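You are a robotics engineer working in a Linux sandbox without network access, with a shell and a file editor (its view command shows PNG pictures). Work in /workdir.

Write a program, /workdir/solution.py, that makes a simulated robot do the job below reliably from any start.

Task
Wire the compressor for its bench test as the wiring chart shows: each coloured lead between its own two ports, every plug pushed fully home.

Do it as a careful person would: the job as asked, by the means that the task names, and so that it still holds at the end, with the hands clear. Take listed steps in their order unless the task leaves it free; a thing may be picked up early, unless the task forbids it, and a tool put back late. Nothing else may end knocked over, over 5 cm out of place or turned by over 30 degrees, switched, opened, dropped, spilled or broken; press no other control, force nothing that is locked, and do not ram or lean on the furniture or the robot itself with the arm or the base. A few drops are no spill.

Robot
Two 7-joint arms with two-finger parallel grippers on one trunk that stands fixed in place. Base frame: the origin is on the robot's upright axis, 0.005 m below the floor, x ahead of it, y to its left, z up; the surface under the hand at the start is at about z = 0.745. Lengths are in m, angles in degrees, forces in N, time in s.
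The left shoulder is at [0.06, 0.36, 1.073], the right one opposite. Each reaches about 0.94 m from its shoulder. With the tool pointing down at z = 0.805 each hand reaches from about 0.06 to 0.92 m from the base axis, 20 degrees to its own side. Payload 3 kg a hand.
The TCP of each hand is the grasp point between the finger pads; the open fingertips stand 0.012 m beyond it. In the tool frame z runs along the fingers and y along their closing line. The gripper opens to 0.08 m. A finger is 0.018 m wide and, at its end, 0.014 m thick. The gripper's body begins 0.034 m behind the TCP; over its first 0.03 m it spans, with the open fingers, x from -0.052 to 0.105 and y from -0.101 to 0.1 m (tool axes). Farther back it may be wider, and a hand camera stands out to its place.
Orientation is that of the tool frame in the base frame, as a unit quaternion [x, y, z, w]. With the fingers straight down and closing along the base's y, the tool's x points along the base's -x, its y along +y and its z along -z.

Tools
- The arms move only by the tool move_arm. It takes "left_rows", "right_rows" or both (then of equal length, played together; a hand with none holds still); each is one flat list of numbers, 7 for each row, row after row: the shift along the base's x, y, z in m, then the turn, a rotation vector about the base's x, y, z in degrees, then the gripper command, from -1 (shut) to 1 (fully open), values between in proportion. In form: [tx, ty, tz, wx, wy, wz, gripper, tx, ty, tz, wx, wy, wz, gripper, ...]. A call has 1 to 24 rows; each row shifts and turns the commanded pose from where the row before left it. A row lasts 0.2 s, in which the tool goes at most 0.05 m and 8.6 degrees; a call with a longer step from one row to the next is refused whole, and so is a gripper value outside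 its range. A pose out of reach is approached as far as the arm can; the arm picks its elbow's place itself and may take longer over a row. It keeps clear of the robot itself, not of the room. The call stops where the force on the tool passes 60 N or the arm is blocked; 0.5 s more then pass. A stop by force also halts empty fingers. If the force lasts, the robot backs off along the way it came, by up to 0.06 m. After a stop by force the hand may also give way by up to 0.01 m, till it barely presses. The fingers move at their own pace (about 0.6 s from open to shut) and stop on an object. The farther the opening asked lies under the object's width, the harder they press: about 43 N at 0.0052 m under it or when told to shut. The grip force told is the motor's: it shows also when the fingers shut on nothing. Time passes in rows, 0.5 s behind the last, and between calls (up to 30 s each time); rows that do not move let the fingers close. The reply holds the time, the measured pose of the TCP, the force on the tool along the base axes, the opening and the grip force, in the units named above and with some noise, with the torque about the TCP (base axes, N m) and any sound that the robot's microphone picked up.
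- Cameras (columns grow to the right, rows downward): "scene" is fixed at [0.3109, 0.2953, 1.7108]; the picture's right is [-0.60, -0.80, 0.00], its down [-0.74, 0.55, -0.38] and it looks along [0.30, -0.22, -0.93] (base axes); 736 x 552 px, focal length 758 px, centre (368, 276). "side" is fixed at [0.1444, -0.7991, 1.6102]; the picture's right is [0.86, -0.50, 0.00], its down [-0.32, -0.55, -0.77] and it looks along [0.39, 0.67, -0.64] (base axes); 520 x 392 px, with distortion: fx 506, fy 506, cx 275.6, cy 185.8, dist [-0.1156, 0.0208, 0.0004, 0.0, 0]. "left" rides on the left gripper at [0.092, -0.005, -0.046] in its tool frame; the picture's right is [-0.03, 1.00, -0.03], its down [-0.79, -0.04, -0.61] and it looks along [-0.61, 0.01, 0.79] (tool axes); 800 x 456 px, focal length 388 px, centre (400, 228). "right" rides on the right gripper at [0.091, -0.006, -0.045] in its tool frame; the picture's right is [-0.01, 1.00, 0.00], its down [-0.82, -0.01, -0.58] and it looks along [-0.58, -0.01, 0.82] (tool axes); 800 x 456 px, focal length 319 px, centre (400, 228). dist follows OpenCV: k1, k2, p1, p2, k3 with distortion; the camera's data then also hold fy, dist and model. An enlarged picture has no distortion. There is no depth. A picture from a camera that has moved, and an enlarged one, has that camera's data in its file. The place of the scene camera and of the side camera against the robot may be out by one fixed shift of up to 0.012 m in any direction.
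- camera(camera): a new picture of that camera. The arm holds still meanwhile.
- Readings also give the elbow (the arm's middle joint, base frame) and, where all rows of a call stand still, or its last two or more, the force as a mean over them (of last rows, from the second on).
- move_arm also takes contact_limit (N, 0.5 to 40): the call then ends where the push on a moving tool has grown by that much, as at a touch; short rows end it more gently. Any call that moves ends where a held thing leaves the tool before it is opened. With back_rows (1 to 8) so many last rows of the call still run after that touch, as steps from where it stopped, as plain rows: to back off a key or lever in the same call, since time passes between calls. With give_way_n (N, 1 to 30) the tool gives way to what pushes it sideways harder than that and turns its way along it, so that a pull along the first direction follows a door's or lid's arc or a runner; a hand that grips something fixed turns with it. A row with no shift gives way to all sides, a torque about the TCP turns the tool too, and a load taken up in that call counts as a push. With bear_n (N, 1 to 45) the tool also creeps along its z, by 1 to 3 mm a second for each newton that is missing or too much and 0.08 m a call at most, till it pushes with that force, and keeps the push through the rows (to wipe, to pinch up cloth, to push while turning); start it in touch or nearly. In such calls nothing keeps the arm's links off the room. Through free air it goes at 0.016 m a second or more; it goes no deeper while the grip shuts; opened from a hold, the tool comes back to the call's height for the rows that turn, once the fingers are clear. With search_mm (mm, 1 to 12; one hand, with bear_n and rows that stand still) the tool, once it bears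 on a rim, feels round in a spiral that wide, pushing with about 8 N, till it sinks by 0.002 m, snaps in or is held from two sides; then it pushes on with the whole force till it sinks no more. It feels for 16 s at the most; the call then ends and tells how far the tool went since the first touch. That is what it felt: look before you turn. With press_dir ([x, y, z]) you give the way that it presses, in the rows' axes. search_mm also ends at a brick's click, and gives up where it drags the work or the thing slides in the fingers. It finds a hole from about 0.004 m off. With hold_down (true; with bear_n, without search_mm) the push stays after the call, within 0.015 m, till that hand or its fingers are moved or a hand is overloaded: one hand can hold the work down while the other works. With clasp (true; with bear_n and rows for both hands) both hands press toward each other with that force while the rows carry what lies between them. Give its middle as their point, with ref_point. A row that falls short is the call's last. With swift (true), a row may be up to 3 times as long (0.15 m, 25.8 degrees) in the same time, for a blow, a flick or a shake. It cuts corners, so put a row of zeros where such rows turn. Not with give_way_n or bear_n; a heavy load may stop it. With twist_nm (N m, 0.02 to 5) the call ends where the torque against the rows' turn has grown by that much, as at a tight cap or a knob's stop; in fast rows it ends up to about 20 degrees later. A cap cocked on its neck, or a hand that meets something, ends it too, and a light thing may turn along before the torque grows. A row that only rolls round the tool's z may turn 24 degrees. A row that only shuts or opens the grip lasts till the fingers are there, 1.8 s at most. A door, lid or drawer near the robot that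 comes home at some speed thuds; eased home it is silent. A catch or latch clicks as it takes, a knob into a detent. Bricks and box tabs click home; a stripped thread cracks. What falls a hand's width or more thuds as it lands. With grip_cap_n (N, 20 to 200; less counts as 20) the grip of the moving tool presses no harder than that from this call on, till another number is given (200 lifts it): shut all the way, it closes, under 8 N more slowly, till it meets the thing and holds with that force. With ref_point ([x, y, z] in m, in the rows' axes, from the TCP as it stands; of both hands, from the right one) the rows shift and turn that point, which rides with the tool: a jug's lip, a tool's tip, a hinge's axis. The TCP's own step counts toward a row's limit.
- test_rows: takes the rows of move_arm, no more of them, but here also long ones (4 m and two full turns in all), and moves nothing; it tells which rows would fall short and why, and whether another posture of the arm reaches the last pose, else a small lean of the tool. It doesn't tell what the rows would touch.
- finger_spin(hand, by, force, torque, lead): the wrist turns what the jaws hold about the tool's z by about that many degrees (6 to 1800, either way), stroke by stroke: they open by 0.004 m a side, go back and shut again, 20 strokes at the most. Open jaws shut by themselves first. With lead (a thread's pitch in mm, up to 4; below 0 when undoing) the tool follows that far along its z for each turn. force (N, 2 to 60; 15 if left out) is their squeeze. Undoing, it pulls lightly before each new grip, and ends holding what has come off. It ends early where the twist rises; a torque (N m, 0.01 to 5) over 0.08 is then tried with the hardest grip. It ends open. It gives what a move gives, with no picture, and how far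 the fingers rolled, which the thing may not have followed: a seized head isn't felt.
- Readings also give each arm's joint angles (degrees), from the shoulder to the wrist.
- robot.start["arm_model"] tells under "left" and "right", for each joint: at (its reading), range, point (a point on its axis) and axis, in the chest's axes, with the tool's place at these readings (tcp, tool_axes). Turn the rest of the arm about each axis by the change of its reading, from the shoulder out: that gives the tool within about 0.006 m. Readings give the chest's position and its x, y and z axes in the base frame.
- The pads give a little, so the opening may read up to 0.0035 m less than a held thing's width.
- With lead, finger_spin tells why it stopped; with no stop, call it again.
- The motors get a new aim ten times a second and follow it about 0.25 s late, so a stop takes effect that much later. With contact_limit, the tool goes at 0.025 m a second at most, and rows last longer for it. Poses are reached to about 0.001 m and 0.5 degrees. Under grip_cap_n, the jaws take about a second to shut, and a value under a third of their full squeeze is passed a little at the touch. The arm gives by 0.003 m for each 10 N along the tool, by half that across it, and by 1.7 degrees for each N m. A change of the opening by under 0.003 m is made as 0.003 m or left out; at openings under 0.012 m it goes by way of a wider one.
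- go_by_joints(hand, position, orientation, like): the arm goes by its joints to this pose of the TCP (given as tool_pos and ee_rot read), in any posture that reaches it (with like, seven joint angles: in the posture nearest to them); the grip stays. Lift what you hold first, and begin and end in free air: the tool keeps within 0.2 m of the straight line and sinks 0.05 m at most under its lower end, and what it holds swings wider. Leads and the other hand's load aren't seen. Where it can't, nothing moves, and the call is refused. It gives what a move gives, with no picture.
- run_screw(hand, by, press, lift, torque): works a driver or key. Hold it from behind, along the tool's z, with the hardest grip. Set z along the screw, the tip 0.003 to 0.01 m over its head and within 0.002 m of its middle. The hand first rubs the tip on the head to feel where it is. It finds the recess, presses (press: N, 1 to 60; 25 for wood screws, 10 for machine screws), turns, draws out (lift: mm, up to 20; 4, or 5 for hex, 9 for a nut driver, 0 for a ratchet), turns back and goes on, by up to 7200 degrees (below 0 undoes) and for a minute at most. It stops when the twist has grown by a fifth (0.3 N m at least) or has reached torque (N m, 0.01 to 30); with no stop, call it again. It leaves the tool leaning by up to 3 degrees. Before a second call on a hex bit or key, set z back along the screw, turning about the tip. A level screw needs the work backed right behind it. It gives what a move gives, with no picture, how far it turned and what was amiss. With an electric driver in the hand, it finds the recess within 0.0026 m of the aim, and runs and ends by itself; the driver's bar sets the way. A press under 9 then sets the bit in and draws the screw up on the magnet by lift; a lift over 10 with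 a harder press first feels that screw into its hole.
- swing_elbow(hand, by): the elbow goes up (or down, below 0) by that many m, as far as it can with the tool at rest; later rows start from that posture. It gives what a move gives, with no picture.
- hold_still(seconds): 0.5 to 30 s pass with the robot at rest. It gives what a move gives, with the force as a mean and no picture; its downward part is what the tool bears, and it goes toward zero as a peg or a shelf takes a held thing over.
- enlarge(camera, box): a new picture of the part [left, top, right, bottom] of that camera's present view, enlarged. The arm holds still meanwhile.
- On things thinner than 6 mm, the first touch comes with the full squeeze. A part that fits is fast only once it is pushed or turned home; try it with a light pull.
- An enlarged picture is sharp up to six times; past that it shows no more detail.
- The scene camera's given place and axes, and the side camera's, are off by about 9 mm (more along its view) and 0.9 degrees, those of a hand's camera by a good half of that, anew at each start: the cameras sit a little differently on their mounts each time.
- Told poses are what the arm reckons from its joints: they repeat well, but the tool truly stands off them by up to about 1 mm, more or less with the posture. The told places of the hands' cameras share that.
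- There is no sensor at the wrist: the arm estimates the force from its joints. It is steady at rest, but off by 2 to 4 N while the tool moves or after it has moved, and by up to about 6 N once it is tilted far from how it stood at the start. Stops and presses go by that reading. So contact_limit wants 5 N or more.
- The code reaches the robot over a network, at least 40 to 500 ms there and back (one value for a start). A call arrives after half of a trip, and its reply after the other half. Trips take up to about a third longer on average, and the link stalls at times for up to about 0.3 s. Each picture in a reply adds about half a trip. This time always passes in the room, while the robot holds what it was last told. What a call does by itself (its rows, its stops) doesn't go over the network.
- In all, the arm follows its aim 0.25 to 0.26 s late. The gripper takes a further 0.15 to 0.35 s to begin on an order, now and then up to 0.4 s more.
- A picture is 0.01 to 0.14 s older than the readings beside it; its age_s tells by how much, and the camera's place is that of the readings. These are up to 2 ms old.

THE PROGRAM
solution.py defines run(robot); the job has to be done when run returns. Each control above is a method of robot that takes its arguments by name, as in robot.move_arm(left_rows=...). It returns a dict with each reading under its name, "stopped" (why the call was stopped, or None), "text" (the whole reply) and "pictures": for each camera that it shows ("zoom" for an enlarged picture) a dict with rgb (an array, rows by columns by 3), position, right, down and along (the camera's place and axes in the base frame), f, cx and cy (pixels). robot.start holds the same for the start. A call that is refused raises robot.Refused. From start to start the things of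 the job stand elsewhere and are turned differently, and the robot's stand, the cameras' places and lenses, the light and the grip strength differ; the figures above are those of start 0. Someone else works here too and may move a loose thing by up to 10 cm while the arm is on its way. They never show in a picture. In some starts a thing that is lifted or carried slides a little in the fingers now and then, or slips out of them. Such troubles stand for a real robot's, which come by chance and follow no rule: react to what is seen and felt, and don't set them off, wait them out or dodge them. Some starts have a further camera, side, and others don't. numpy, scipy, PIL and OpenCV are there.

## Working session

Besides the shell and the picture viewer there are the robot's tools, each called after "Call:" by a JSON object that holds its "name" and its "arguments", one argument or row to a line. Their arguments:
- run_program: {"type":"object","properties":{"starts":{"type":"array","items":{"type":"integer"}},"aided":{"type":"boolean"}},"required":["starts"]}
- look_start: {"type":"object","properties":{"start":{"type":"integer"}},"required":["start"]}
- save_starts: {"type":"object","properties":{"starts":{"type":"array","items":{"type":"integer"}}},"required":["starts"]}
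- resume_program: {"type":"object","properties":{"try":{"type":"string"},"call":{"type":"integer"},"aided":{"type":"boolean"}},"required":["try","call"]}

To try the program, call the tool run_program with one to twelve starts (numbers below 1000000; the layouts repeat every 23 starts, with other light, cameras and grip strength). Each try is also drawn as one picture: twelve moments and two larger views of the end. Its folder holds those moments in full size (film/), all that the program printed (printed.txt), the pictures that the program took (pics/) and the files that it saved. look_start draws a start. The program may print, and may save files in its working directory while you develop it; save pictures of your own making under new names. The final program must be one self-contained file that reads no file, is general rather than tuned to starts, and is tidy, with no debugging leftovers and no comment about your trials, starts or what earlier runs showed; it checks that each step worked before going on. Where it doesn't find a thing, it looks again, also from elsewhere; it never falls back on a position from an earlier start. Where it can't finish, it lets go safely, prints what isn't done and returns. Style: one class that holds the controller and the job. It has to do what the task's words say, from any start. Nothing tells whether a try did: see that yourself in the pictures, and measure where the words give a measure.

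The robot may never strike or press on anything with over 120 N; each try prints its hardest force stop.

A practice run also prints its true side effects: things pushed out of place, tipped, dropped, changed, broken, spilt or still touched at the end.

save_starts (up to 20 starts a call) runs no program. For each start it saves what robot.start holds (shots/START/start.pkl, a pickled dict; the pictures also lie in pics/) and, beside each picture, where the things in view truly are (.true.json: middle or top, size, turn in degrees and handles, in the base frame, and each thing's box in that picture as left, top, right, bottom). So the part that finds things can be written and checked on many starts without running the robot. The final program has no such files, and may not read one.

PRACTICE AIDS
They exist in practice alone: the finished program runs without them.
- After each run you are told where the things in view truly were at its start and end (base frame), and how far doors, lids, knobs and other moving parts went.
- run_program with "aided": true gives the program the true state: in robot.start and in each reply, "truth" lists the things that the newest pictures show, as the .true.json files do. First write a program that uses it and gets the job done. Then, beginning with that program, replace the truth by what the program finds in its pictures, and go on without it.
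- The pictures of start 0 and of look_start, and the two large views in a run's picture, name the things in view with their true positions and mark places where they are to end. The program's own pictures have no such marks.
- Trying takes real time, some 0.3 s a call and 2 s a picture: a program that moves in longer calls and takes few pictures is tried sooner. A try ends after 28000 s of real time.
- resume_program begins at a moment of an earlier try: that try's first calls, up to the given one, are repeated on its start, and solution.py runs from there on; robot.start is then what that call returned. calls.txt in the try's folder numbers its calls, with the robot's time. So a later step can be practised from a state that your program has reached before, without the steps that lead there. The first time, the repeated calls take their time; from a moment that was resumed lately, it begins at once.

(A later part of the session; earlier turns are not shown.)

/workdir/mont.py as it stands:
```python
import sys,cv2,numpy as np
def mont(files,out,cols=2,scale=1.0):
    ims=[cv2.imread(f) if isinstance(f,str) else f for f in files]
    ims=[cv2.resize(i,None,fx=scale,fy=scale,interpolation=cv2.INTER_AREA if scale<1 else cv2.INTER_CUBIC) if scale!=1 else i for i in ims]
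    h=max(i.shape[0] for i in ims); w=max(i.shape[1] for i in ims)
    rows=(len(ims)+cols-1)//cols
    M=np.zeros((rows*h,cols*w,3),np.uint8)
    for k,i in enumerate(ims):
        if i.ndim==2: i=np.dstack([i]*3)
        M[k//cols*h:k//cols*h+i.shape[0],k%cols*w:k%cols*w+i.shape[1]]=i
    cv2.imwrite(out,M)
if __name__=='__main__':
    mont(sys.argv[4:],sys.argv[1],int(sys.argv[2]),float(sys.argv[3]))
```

View /workdir/v/a.png

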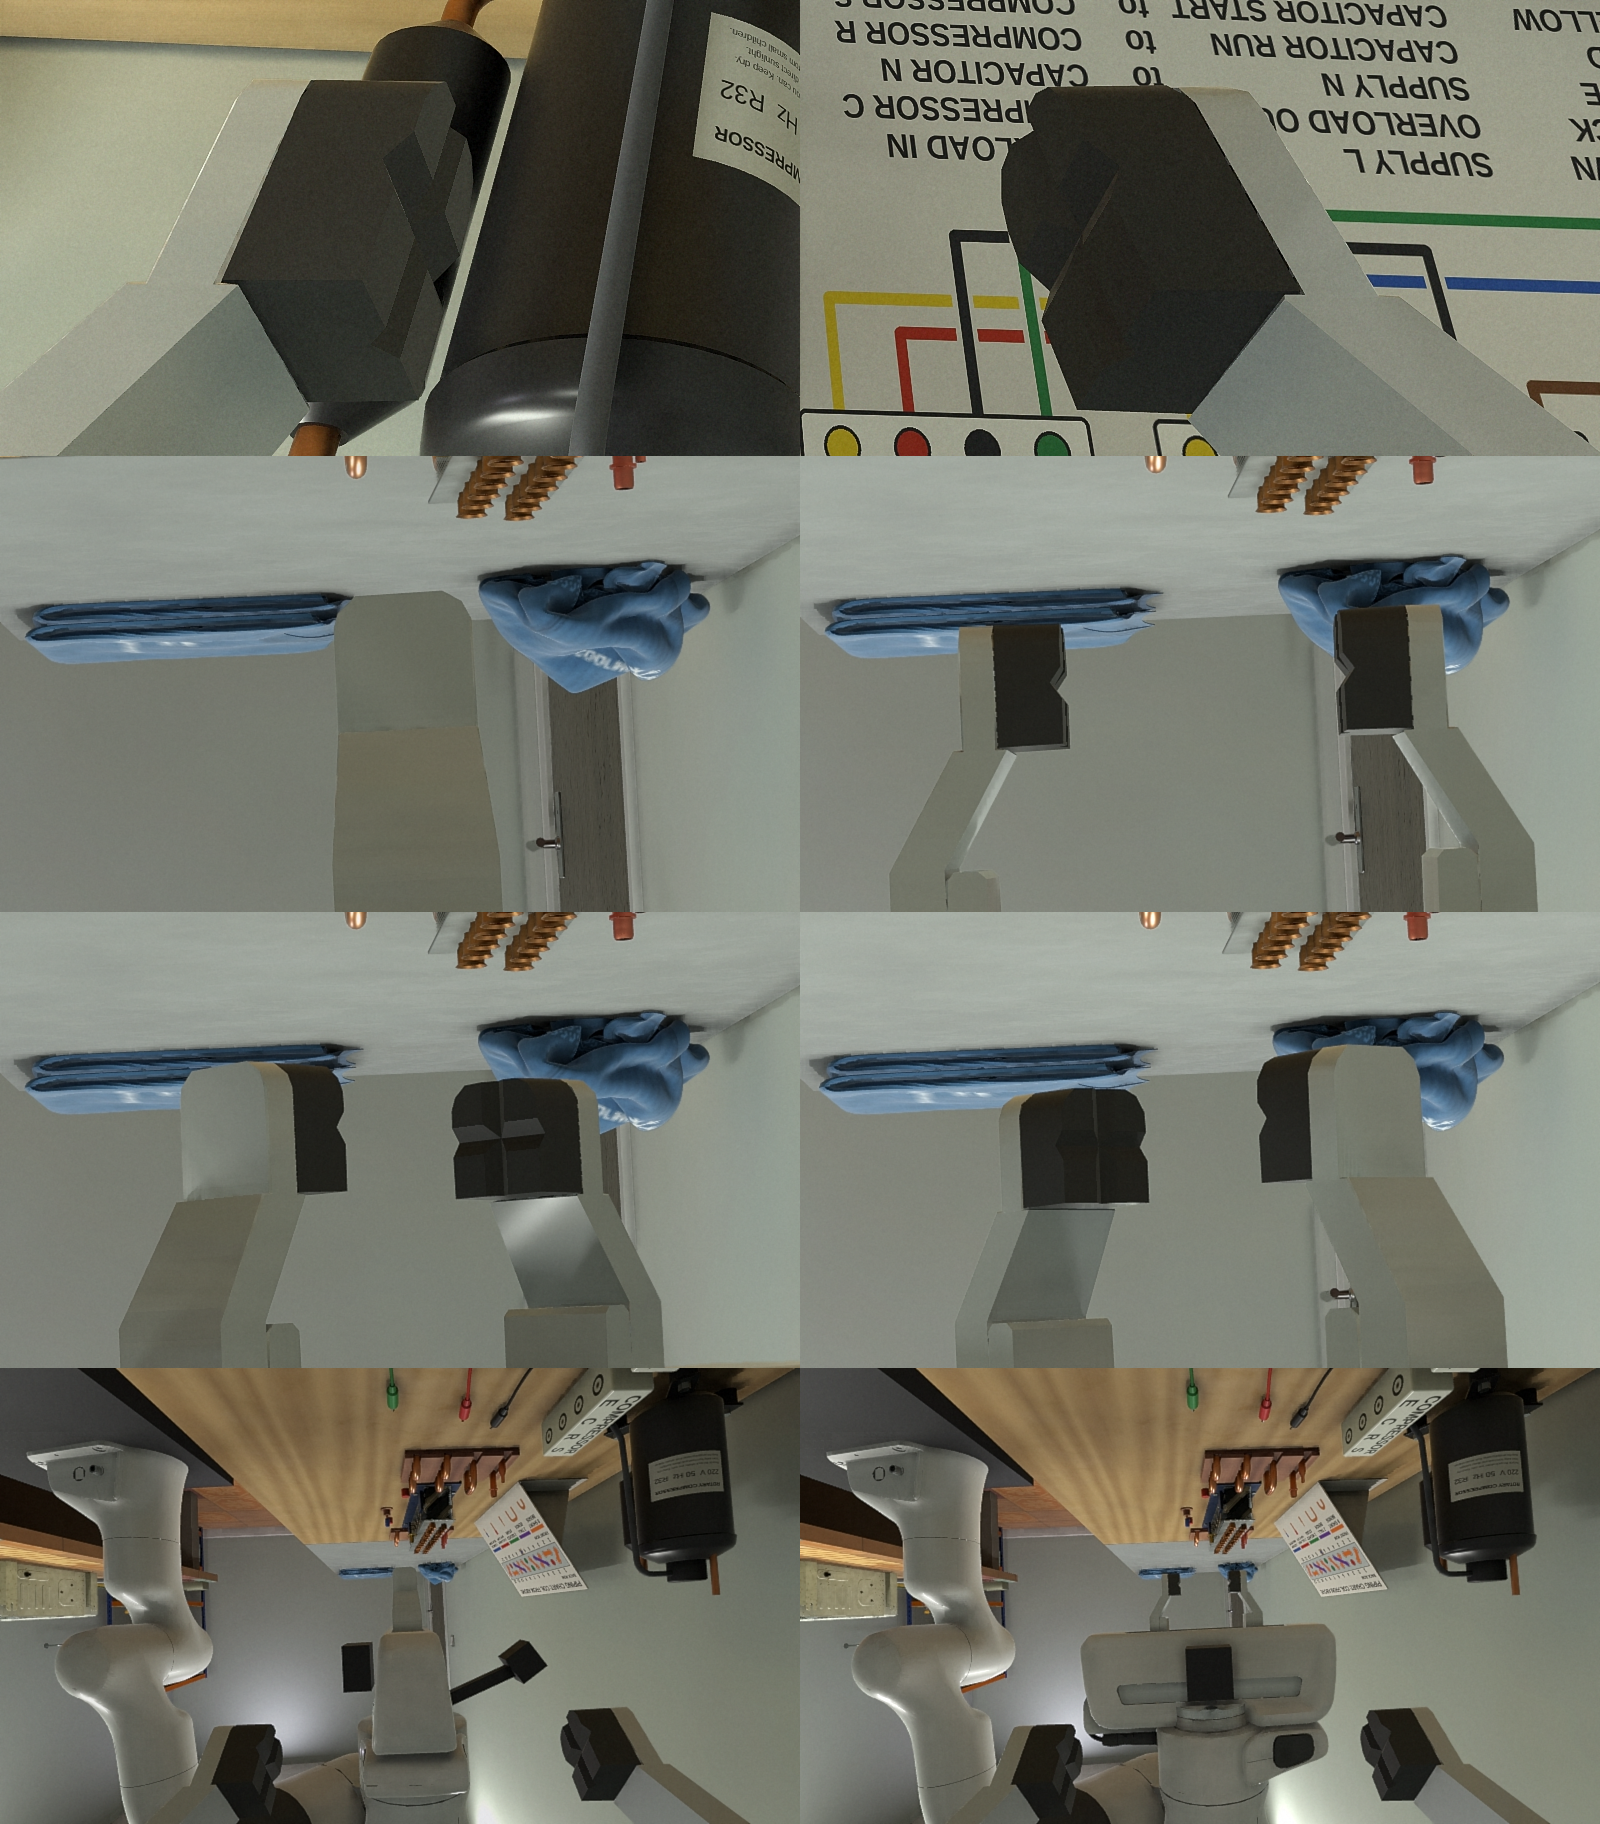

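```bash
cd /workdir; cat > t1.py <<'E'
import pickle,numpy as np,cv2
from scipy.optimize import least_squares
from scipy.spatial.transform import Rotation as Rot
np.set_printoptions(precision=4,suppress=True,linewidth=200)
def rings(rgb):
    g=cv2.GaussianBlur(cv2.cvtColor(rgb,cv2.COLOR_RGB2GRAY).astype(np.float32),(0,0),0.6)
    g=cv2.resize(g,None,fx=3,fy=3,interpolation=cv2.INTER_CUBIC)
    k=np.ones((45,45),np.uint8)
    bg=cv2.morphologyEx(cv2.GaussianBlur(g,(0,0),3),cv2.MORPH_CLOSE,k)
    m=(g<0.62*bg).astype(np.uint8)
    cs,hi=cv2.findContours(m,cv2.RETR_CCOMP,cv2.CHAIN_APPROX_NONE)
    out=[]
    for c,(n,p,ch,par) in zip(cs,hi[0]):
        if par<0 or len(c)<20: continue
        o=cs[par]; eo=cv2.fitEllipse(o); ei=cv2.fitEllipse(c)
        ao=cv2.contourArea(o); ai=cv2.contourArea(cv2.convexHull(c))
        if not 0.2<ai/ao<0.55: continue
        if abs(ao/(np.pi/4*eo[1][0]*eo[1][1])-1)>0.03: continue
        if np.hypot(*np.subtract(eo[0],ei[0]))>0.08*min(eo[1]): continue
        u,v=eo[0]
        if g[int(v),int(u)]>0.8*bg[int(v),int(u)]: continue
        out.append(((u+.5)/3,(v+.5)/3,max(eo[1])/3,min(eo[1])/3,ai/ao))
    return np.array(out)
if __name__=='__main__':
  L=pickle.load(open('runs/004_start0/log.pkl','rb'))
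  for h in('right','left'):
    V=[l for l in L if l['cam']==h and l['box'] is None and l['pose'][h][0][2]<0.95]
    obs=[];pts=[]
    for i,l in enumerate(V):
        P=l['pic'];R=np.column_stack([P['right'],P['down'],P['along']])
        r=rings(P['rgb']); 
        tp,tR=l['pose'][h]; print(len(r),tR.T@(P['position']-tp), tR.T@P['along'])
        for u,v,a,b,_ in r:
            d=R@[(u-P['cx'])/P['f'],(v-P['cy'])/P['f'],1]; X=P['position']+d*(0.770-P['position'][2])/d[2]
            k=[j for j,q in enumerate(pts) if np.linalg.norm(q-X)<0.018]
            if not k: pts.append(X);k=[len(pts)-1]
            obs.append((i,k[0],u,v,a))
    cnt=np.bincount([o[1] for o in obs]); obs=[o for o in obs if cnt[o[1]]>1]
    def res(x):
        X=x[7:].reshape(-1,3); out=[]
        for i,k,u,v,a in obs:
            P=V[i]['pic'];R=np.column_stack([P['right'],P['down'],P['along']])
            c=Rot.from_rotvec(x[3:6]).as_matrix().T@(R.T@(X[k]-P['position'])-x[:3]); f=P['f']*(1+x[6])
            out+=[P['cx']+f*c[0]/c[2]-u,P['cy']+f*c[1]/c[2]-v]
        return np.r_[out,x[:3]/0.005*.5,x[3:6]/0.01*.5,x[6]/0.02*.5]
    s=least_squares(res,np.r_[np.zeros(7),np.ravel(pts)],x_scale=1e-3,loss='soft_l1')
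    print(h,s.x[:3]*1000,np.degrees(s.x[3:6]),s.x[6],np.sqrt(np.mean(s.fun**2)),np.abs(s.fun).max())
    X=s.x[7:].reshape(-1,3)
    for k in np.argsort(-X[:,1]): print(X[k],cnt[k])
    for i in range(len(V)): print(i,np.array([s.fun[2*j:2*j+2] for j,o in enumerate(obs) if o[0]==i]).T.round(1))
E
python3 t1.py
```

```text
9 [ 0.0906 -0.0066 -0.044 ] [-0.5792 -0.0058  0.8152]
7 [ 0.0904 -0.0069 -0.0437] [-0.5813 -0.0103  0.8136]
7 [ 0.0903 -0.0067 -0.0441] [-0.5792 -0.0073  0.8151]
5 [ 0.0906 -0.0069 -0.0443] [-0.5785 -0.0055  0.8157]
3 [ 0.0902 -0.0067 -0.0447] [-0.5788 -0.0097  0.8154]
0 [ 0.0906 -0.0071 -0.0446] [-0.5788 -0.0102  0.8155]
9 [ 0.0906 -0.0068 -0.0442] [-0.5796 -0.0103  0.8149]
right [ 0.2512  2.196  -0.6708] [ 0.0414 -0.1099 -0.4518] -0.0012890696779115762 0.20101745763971487 0.6151497528262837
[0.749  0.1593 0.7761] 2
[0.7466 0.1173 0.776 ] 2
[0.7402 0.0351 0.7763] 6
[ 0.7378 -0.0068  0.7762] 6
[ 0.7354 -0.0488  0.7761] 6
[ 0.7319 -0.1288  0.776 ] 5
[ 0.7295 -0.1708  0.7759] 5
[ 0.7271 -0.213   0.7758] 4
[ 0.7241 -0.2544  0.7762] 4
0 [[-0.1 -0.1 -0.2 -0.2 -0.2 -0.2 -0.3 -0.4 -0.1]
 [ 0.   0.   0.1  0.1  0.1  0.1  0.   0.   0.1]]
1 [[ 0.   0.  -0.   0.1  0.2  0.3  0.6]
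 [-0.4 -0.4 -0.4 -0.4 -0.4 -0.3 -0.5]]
2 [[-0.1 -0.1 -0.3 -0.2 -0.1 -0.1 -0.3]
 [ 0.5  0.4  0.3  0.3  0.2  0.1  0.2]]
3 [[ 0.2  0.2  0.2  0.1  0.1]
 [ 0.   0.  -0.  -0.1 -0.1]]
4 [[-0.2 -0.1  0.1]
 [-0.  -0.   0.1]]
5 []
6 [[ 0.2  0.1  0.1  0.1  0.1  0.1  0.1 -0.  -0. ]
 [ 0.2 -0.1  0.   0.1  0.1  0.1  0.1  0.   0. ]]
8 [ 0.0908 -0.0071 -0.0456] [-0.6144  0.0094  0.789 ]
6 [ 0.0904 -0.007  -0.0462] [-0.6162  0.0077  0.7875]
5 [ 0.0906 -0.007  -0.0455] [-0.6145  0.0079  0.7889]
4 [ 0.0906 -0.0073 -0.0454] [-0.6152  0.0095  0.7883]
3 [ 0.0902 -0.007  -0.0458] [-0.6152  0.0098  0.7884]
2 [ 0.0907 -0.0075 -0.0457] [-0.6143  0.0055  0.7891]
6 [ 0.0903 -0.0067 -0.0459] [-0.6131  0.0058  0.7899]
left [ 3.2711 -1.3854 -5.5835] [ 0.1924 -0.556   0.2899] -0.008420027635833445 0.23288114975944518 0.5583537013609269
[0.7593 0.3258 0.7753] 4
[0.7565 0.2832 0.7755] 5
[0.7542 0.2411 0.7755] 6
[0.7495 0.1587 0.7753] 7
[0.747  0.1165 0.7754] 6
[0.7409 0.0346 0.7758] 4
[0.7185 0.0313 0.7819] 1
[ 0.674  -0.0324  0.7331] 1
0 [[-0.3 -0.3 -0.3 -0.1 -0.4  0.1]
 [-0.1 -0.1 -0.1  0.2 -0.1  0.3]]
1 [[-0.   0.1 -0.2 -0.1  0.2  0.3]
 [-0.5 -0.5 -0.4 -0.5  0.1 -0.2]]
2 [[-0.1 -0.1 -0.1 -0.1 -0.2]
 [ 0.1  0.3  0.4  0.4  0.5]]
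3 [[ 0.2  0.2  0.4  0.3]
 [ 0.  -0.  -0.  -0.1]]
4 [[-0.1 -0.1  0.1]
 [ 0.1  0.   0.1]]
5 [[0.  0.1]
 [0.1 0. ]]
6 [[ 0.1 -0.1 -0.  -0.   0.3 -0. ]
 [-0.1  0.1 -0.   0.   0.2 -0.1]]
```

```bash
cd /workdir; cat > t2.py <<'E'
import pickle,numpy as np,cv2
from scipy.spatial.transform import Rotation as Rot
from mont import mont
L=pickle.load(open('runs/004_start0/log.pkl','rb'))
cal={'right':([0.25e-3,2.2e-3,-0.67e-3],[0.04,-0.11,-0.45],-0.0013),'left':([3.27e-3,-1.39e-3,-5.58e-3],[.19,-.556,.29],-0.0084)}
def proj(P,h,X):
    R=np.column_stack([P['right'],P['down'],P['along']]);t,w,df=cal[h]
    c=((X-P['position'])@R-t)@Rot.from_rotvec(w,degrees=True).as_matrix();f=P['f']*(1+df)
    return P['cx']+f*c[...,0]/c[...,2]-.5,P['cy']+f*c[...,1]/c[...,2]-.5
O=np.array([0.7593,0.3258,0.745]);e=np.array([0.7241-0.7593,-0.2544-0.3258,0]);e/=np.linalg.norm(e);n=np.array([-e[1],e[0],0]);up=np.array([0,0,1.])
print(e,n)
def rect(P,h,o,a,b,ra,rb,s=0.0005):
    A,Bb=np.meshgrid(np.arange(*ra,s),np.arange(rb[1],rb[0],-s))
    u,v=proj(P,h,o+A[...,None]*a+Bb[...,None]*b)
    im=cv2.remap(P['rgb'][...,::-1].copy(),u.astype('f'),v.astype('f'),cv2.INTER_CUBIC)
    for k in range(int(np.ceil(ra[0]*50)),int(ra[1]*50)+1):
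        x=int((k/50-ra[0])/s); cv2.line(im,(x,0),(x,8),(0,255,255)); cv2.putText(im,str(k*20),(x-10,20),0,.35,(0,255,255))
    for k in range(int(np.ceil(rb[0]*50)),int(rb[1]*50)+1):
        y=int((rb[1]-k/50)/s); im[min(y,len(im)-1),::6]=(0,255,255); cv2.putText(im,str(k*20),(2,y),0,.35,(0,255,255))
    return im
V={h:[l['pic'] for l in L if l['cam']==h and l['box'] is None and l['pose'][h][0][2]<0.95] for h in cal}
S=pickle.load(open('shots/0/start.pkl','rb'))['pictures']
mont([rect(V['right'][0],'right',O,e,up,(-.06,.66),(-.02,.09)),rect(V['left'][0],'left',O,e,up,(-.06,.66),(-.02,.09)),rect(V['right'][1],'right',O,e,up,(-.06,.66),(-.02,.09))],'v/a.png',1)
mont([rect(S['right'],'right',O+up*0.06,e,n,(-.06,.86),(-.02,.18)),rect(S['right'],'right',O,e,n,(-.06,.86),(-.2,.3))[:],],'v/b.png',1)
E
python3 t2.py
```

```text
[-0.06055739 -0.99816472  0.        ] [ 0.99816472 -0.06055739  0.        ]
```

View /workdir/v/a.png

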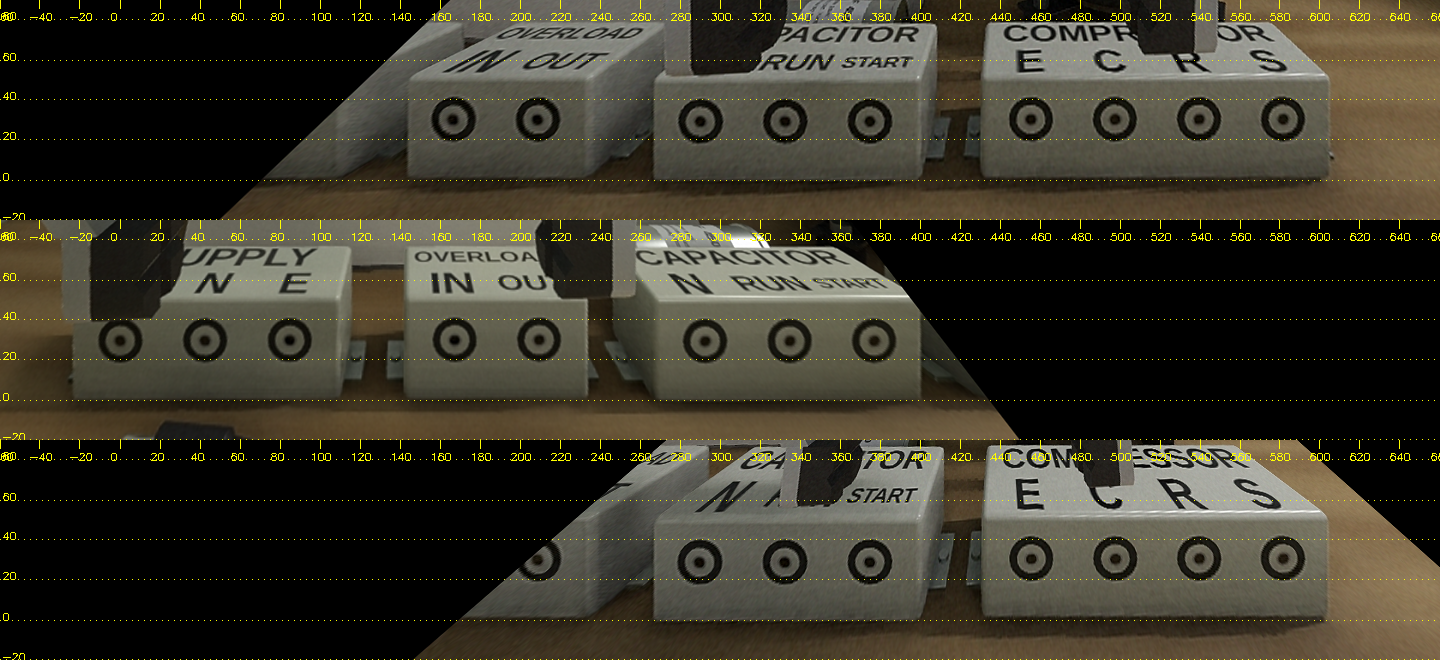

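View /workdir/v/b.png

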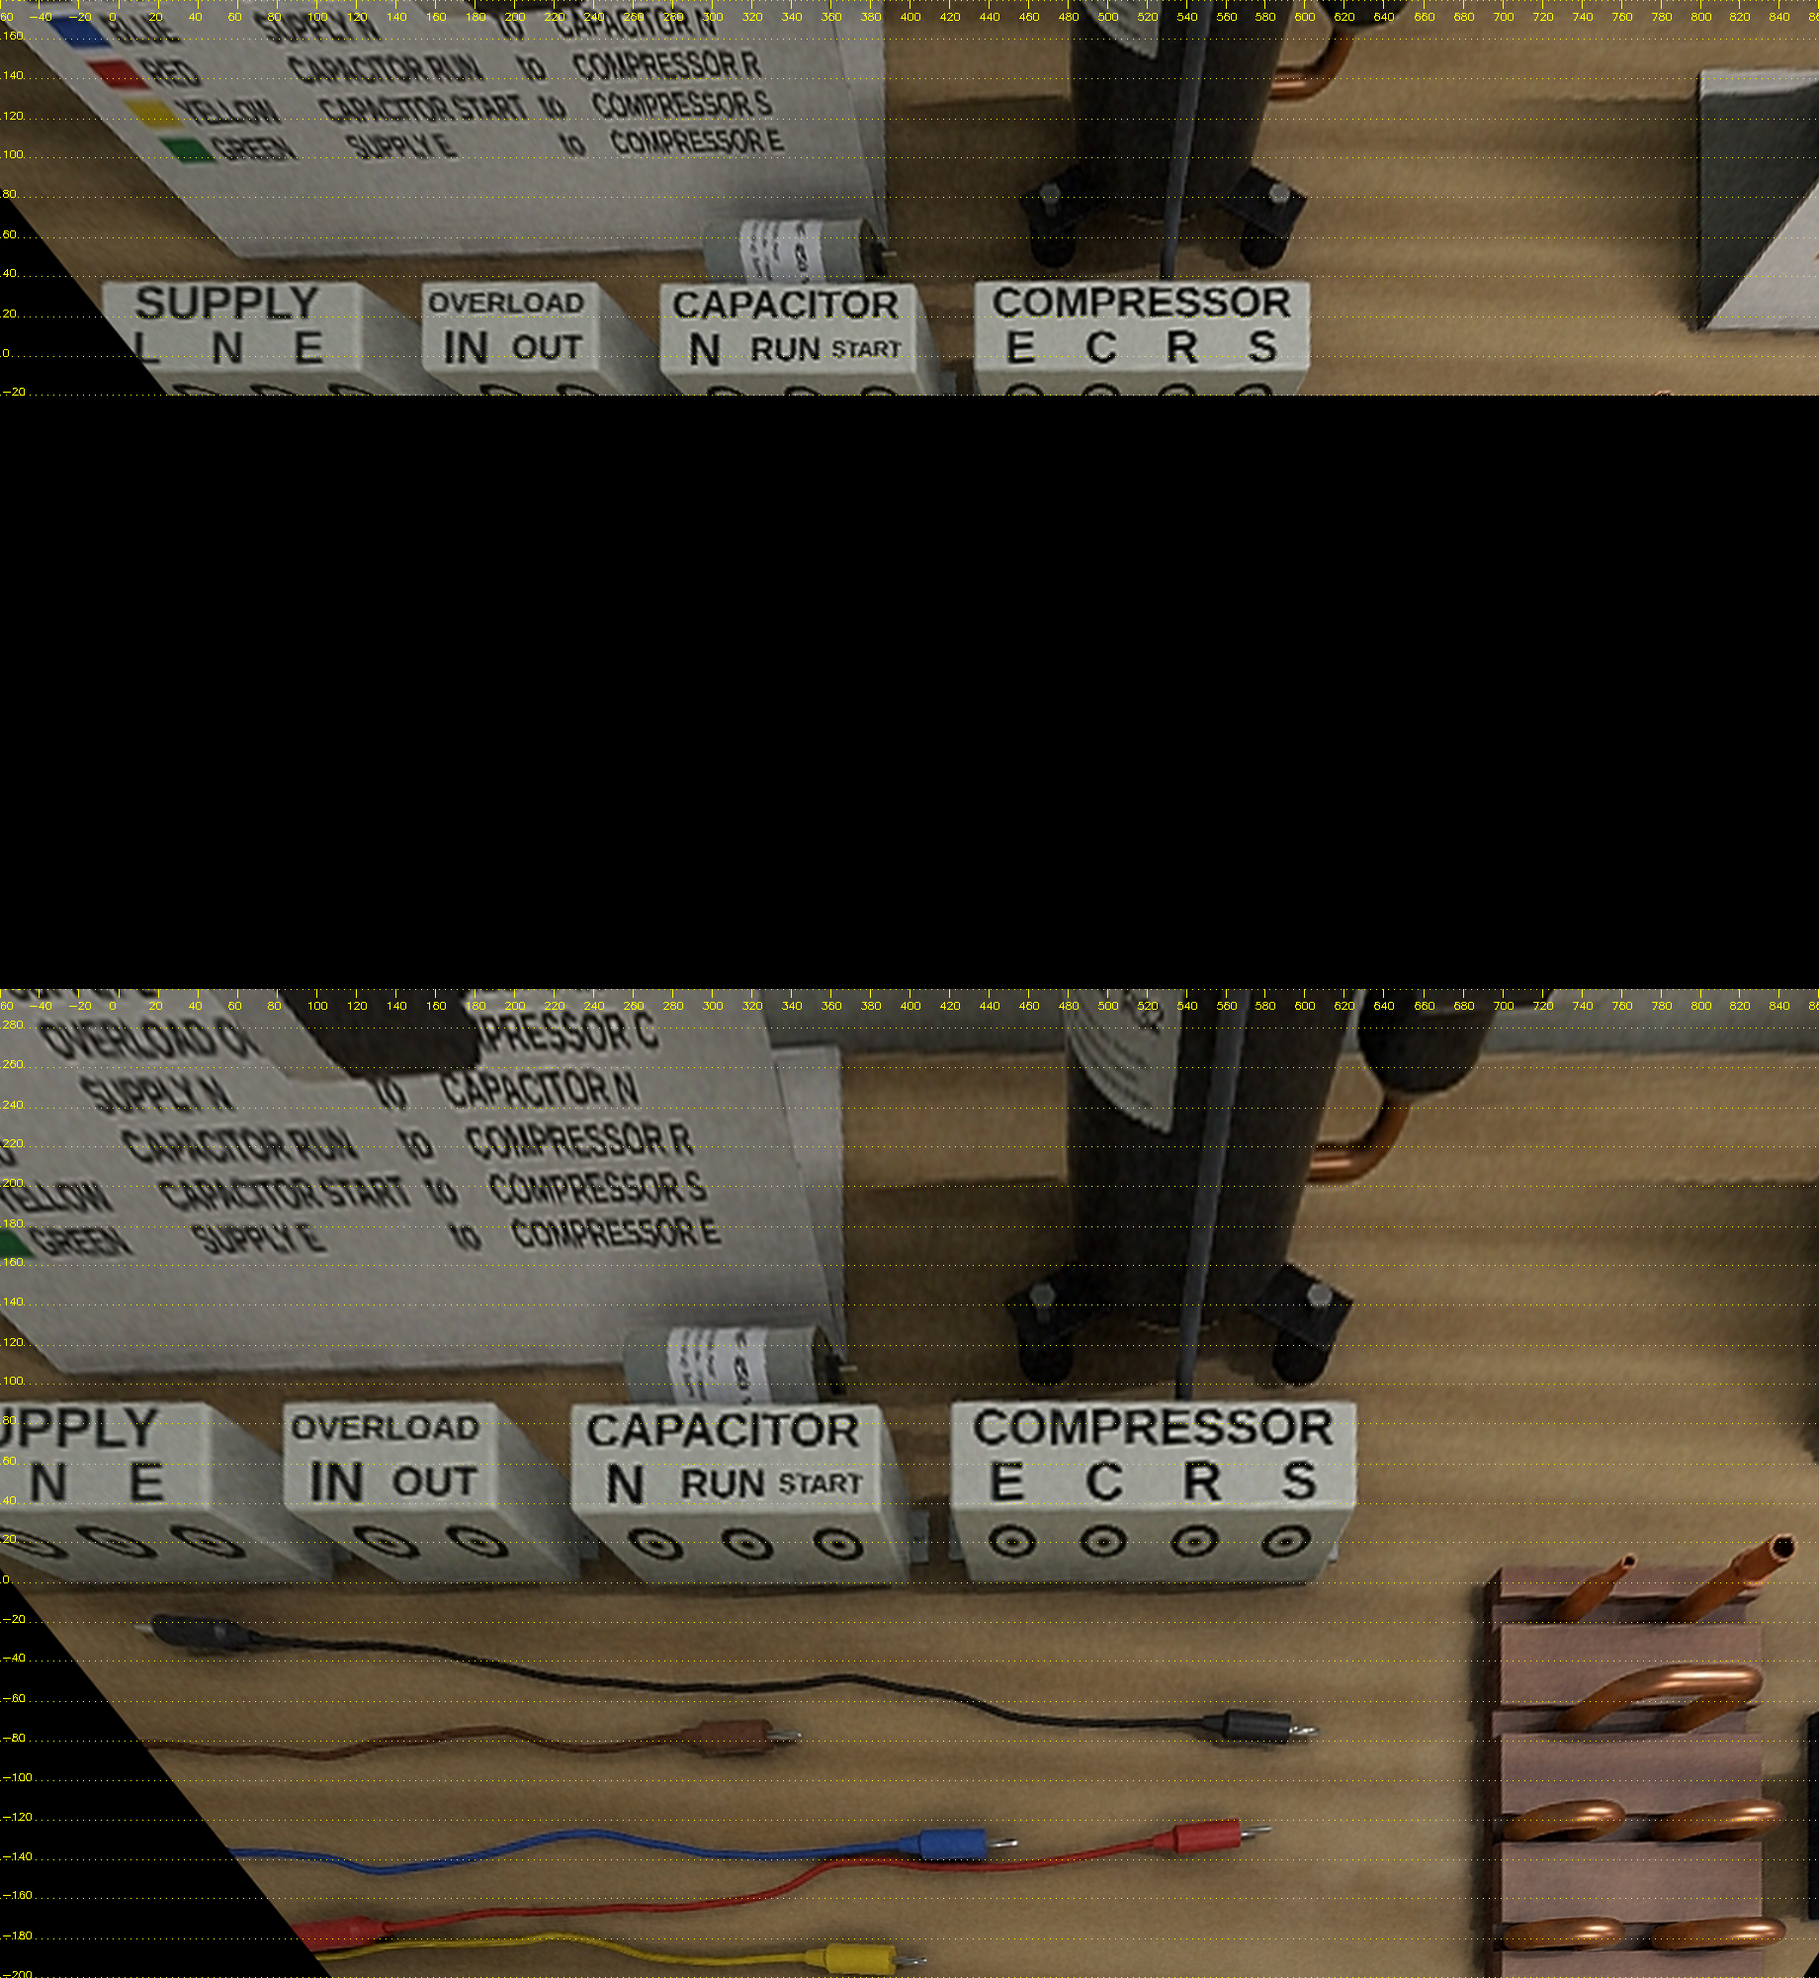

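```bash
cd /workdir; cat > t3.py <<'E'
import pickle,numpy as np,cv2,json,glob
from t1 import rings
from mont import mont
ims=[]
for s in range(23):
    S=pickle.load(open(f'shots/{s}/start.pkl','rb'))['pictures']
    T={}
    for f in glob.glob(f'shots/{s}/pics/*.true.json'):
        for t in json.load(open(f))['things']:
            if 'plug' in t['name']: T[(t['name'],tuple(t['centre']))]=t
    z0=min(t['foot_top_z'][0] for t in T.values())
    X=[]
    for h in('left','right'):
        P=S[h];R=np.column_stack([P['right'],P['down'],P['along']])
        for u,v,*_ in rings(P['rgb']):
            d=R@[(u-P['cx'])/P['f'],(v-P['cy'])/P['f'],1]; X.append(P['position']+d*(z0+.03-P['position'][2])/d[2])
    X=np.array(X)
    if len(X)<3: print(s,'few');continue
    a,b=np.polyfit(X[:,1],X[:,0],1)
    print(s,len(X),'x0 %.3f yaw %.1f y %.2f %.2f'%(b,np.degrees(-a),X[:,1].max(),X[:,1].min()),' '.join(f"{k[0][:3]}({(a*k[1][1]+b-k[1][0])*1000:.0f},{k[1][1]:.2f})" for k in sorted(T)))
    x,y=np.meshgrid(np.arange(0.95,0.3,-.002),np.arange(0.78,-.5,-.002),indexing='ij');G=np.dstack([x,y,x*0+z0+.005])
    out=np.zeros(G.shape,np.uint8);best=np.full(x.shape,9.)
    for h in('scene','left','right'):
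        P=S[h];R=np.column_stack([P['right'],P['down'],P['along']]);c=(G-P['position'])@R
        u=(P['cx']+P['f']*c[...,0]/c[...,2]).astype('f');v=(P['cy']+P['f']*c[...,1]/c[...,2]).astype('f')
        im=cv2.remap(P['rgb'][...,::-1].copy(),u,v,cv2.INTER_LINEAR);d=np.linalg.norm(c,axis=2)+(h=='scene')
        m=(im.max(2)>0)&(d<best);out[m]=im[m];best[m]=d[m]
    cv2.putText(out,str(s),(5,20),0,.7,(0,255,255),2);ims.append(out)
mont(ims[:12],'v/a.png',3);mont(ims[12:],'v/b.png',3)
E
python3 t3.py
```

```text
0 7 x0 0.739 yaw -4.0 y 0.24 -0.25 bla(72,-0.25) bla(29,0.28) blu(132,-0.09) blu(142,0.39) bro(78,0.01) bro(87,0.39) red(179,0.23) red(126,-0.22) yel(189,-0.04) yel(178,0.40)
1 12 x0 0.785 yaw 4.8 y 0.38 -0.19 bla(90,0.29) bla(99,-0.23) blu(151,0.33) blu(81,-0.13) bro(66,0.40) bro(51,0.02) red(80,0.16) red(66,-0.28) yel(180,0.42) yel(192,-0.02)
2 6 x0 0.804 yaw -1.7 y 0.32 -0.04 bla(106,-0.14) bla(95,0.38) blu(156,-0.12) blu(150,0.35) bro(81,0.07) bro(-6,0.43) red(264,0.28) red(198,-0.15) yel(191,-0.04) yel(192,0.40)
3 few
4 few
5 few
6 19 x0 0.791 yaw -3.0 y 0.28 -0.29 bla(104,-0.14) bla(6,0.36) blu(143,-0.16) blu(127,0.31) bro(75,0.26) bro(53,-0.12) red(178,0.14) red(147,-0.30) yel(200,0.38) yel(157,-0.05)
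7 11 x0 0.748 yaw -3.6 y 0.31 -0.24 bla(80,-0.25) bla(96,0.28) blu(155,-0.05) blu(129,0.43) bro(66,-0.04) bro(64,0.34) red(169,-0.20) red(190,0.24) yel(199,-0.04) yel(192,0.40)
8 few
9 few
10 11 x0 0.784 yaw -1.5 y 0.27 -0.27 bla(45,-0.27) bla(32,0.27) blu(126,-0.10) blu(132,0.38) bro(67,-0.04) bro(66,0.35) red(189,-0.24) red(175,0.20) yel(205,-0.11) yel(185,0.33)
11 few
12 few
13 11 x0 0.803 yaw 4.4 y 0.38 -0.13 bla(102,-0.08) bla(60,0.45) blu(118,0.04) blu(36,0.51) bro(43,0.32) bro(48,-0.06) red(102,-0.24) red(27,0.19) yel(260,-0.05) yel(193,0.39)
14 4 x0 0.755 yaw -1.7 y 0.34 0.17 bla(90,-0.18) bla(32,0.34) blu(142,0.02) blu(22,0.48) bro(72,0.48) bro(48,0.09) red(201,0.26) red(137,-0.19) yel(169,0.40) yel(50,-0.02)
15 17 x0 0.784 yaw 7.0 y 0.41 -0.12 bla(122,0.48) bla(88,-0.05) blu(23,0.34) blu(49,-0.15) bro(61,0.45) bro(54,0.07) red(269,0.30) red(161,-0.11) yel(164,0.46) yel(116,0.03)
16 10 x0 0.766 yaw 0.8 y 0.32 -0.19 bla(115,0.25) bla(102,-0.28) blu(45,-0.05) blu(38,0.43) bro(82,-0.02) bro(60,0.36) red(190,0.14) red(156,-0.29) yel(317,0.05) yel(225,0.47)
17 few
18 few
19 few
20 few
21 few
22 fewTraceback (most recent call last):
  File "/workdir/t3.py", line 29, in <module>
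    mont(ims[:12],'v/a.png',3);mont(ims[12:],'v/b.png',3)
                               ~~~~^^^^^^^^^^^^^^^^^^^^^^
  File "/workdir/mont.py", line 5, in mont
    h=max(i.shape[0] for i in ims); w=max(i.shape[1] for i in ims)
ValueError: max() iterable argument is empty
```

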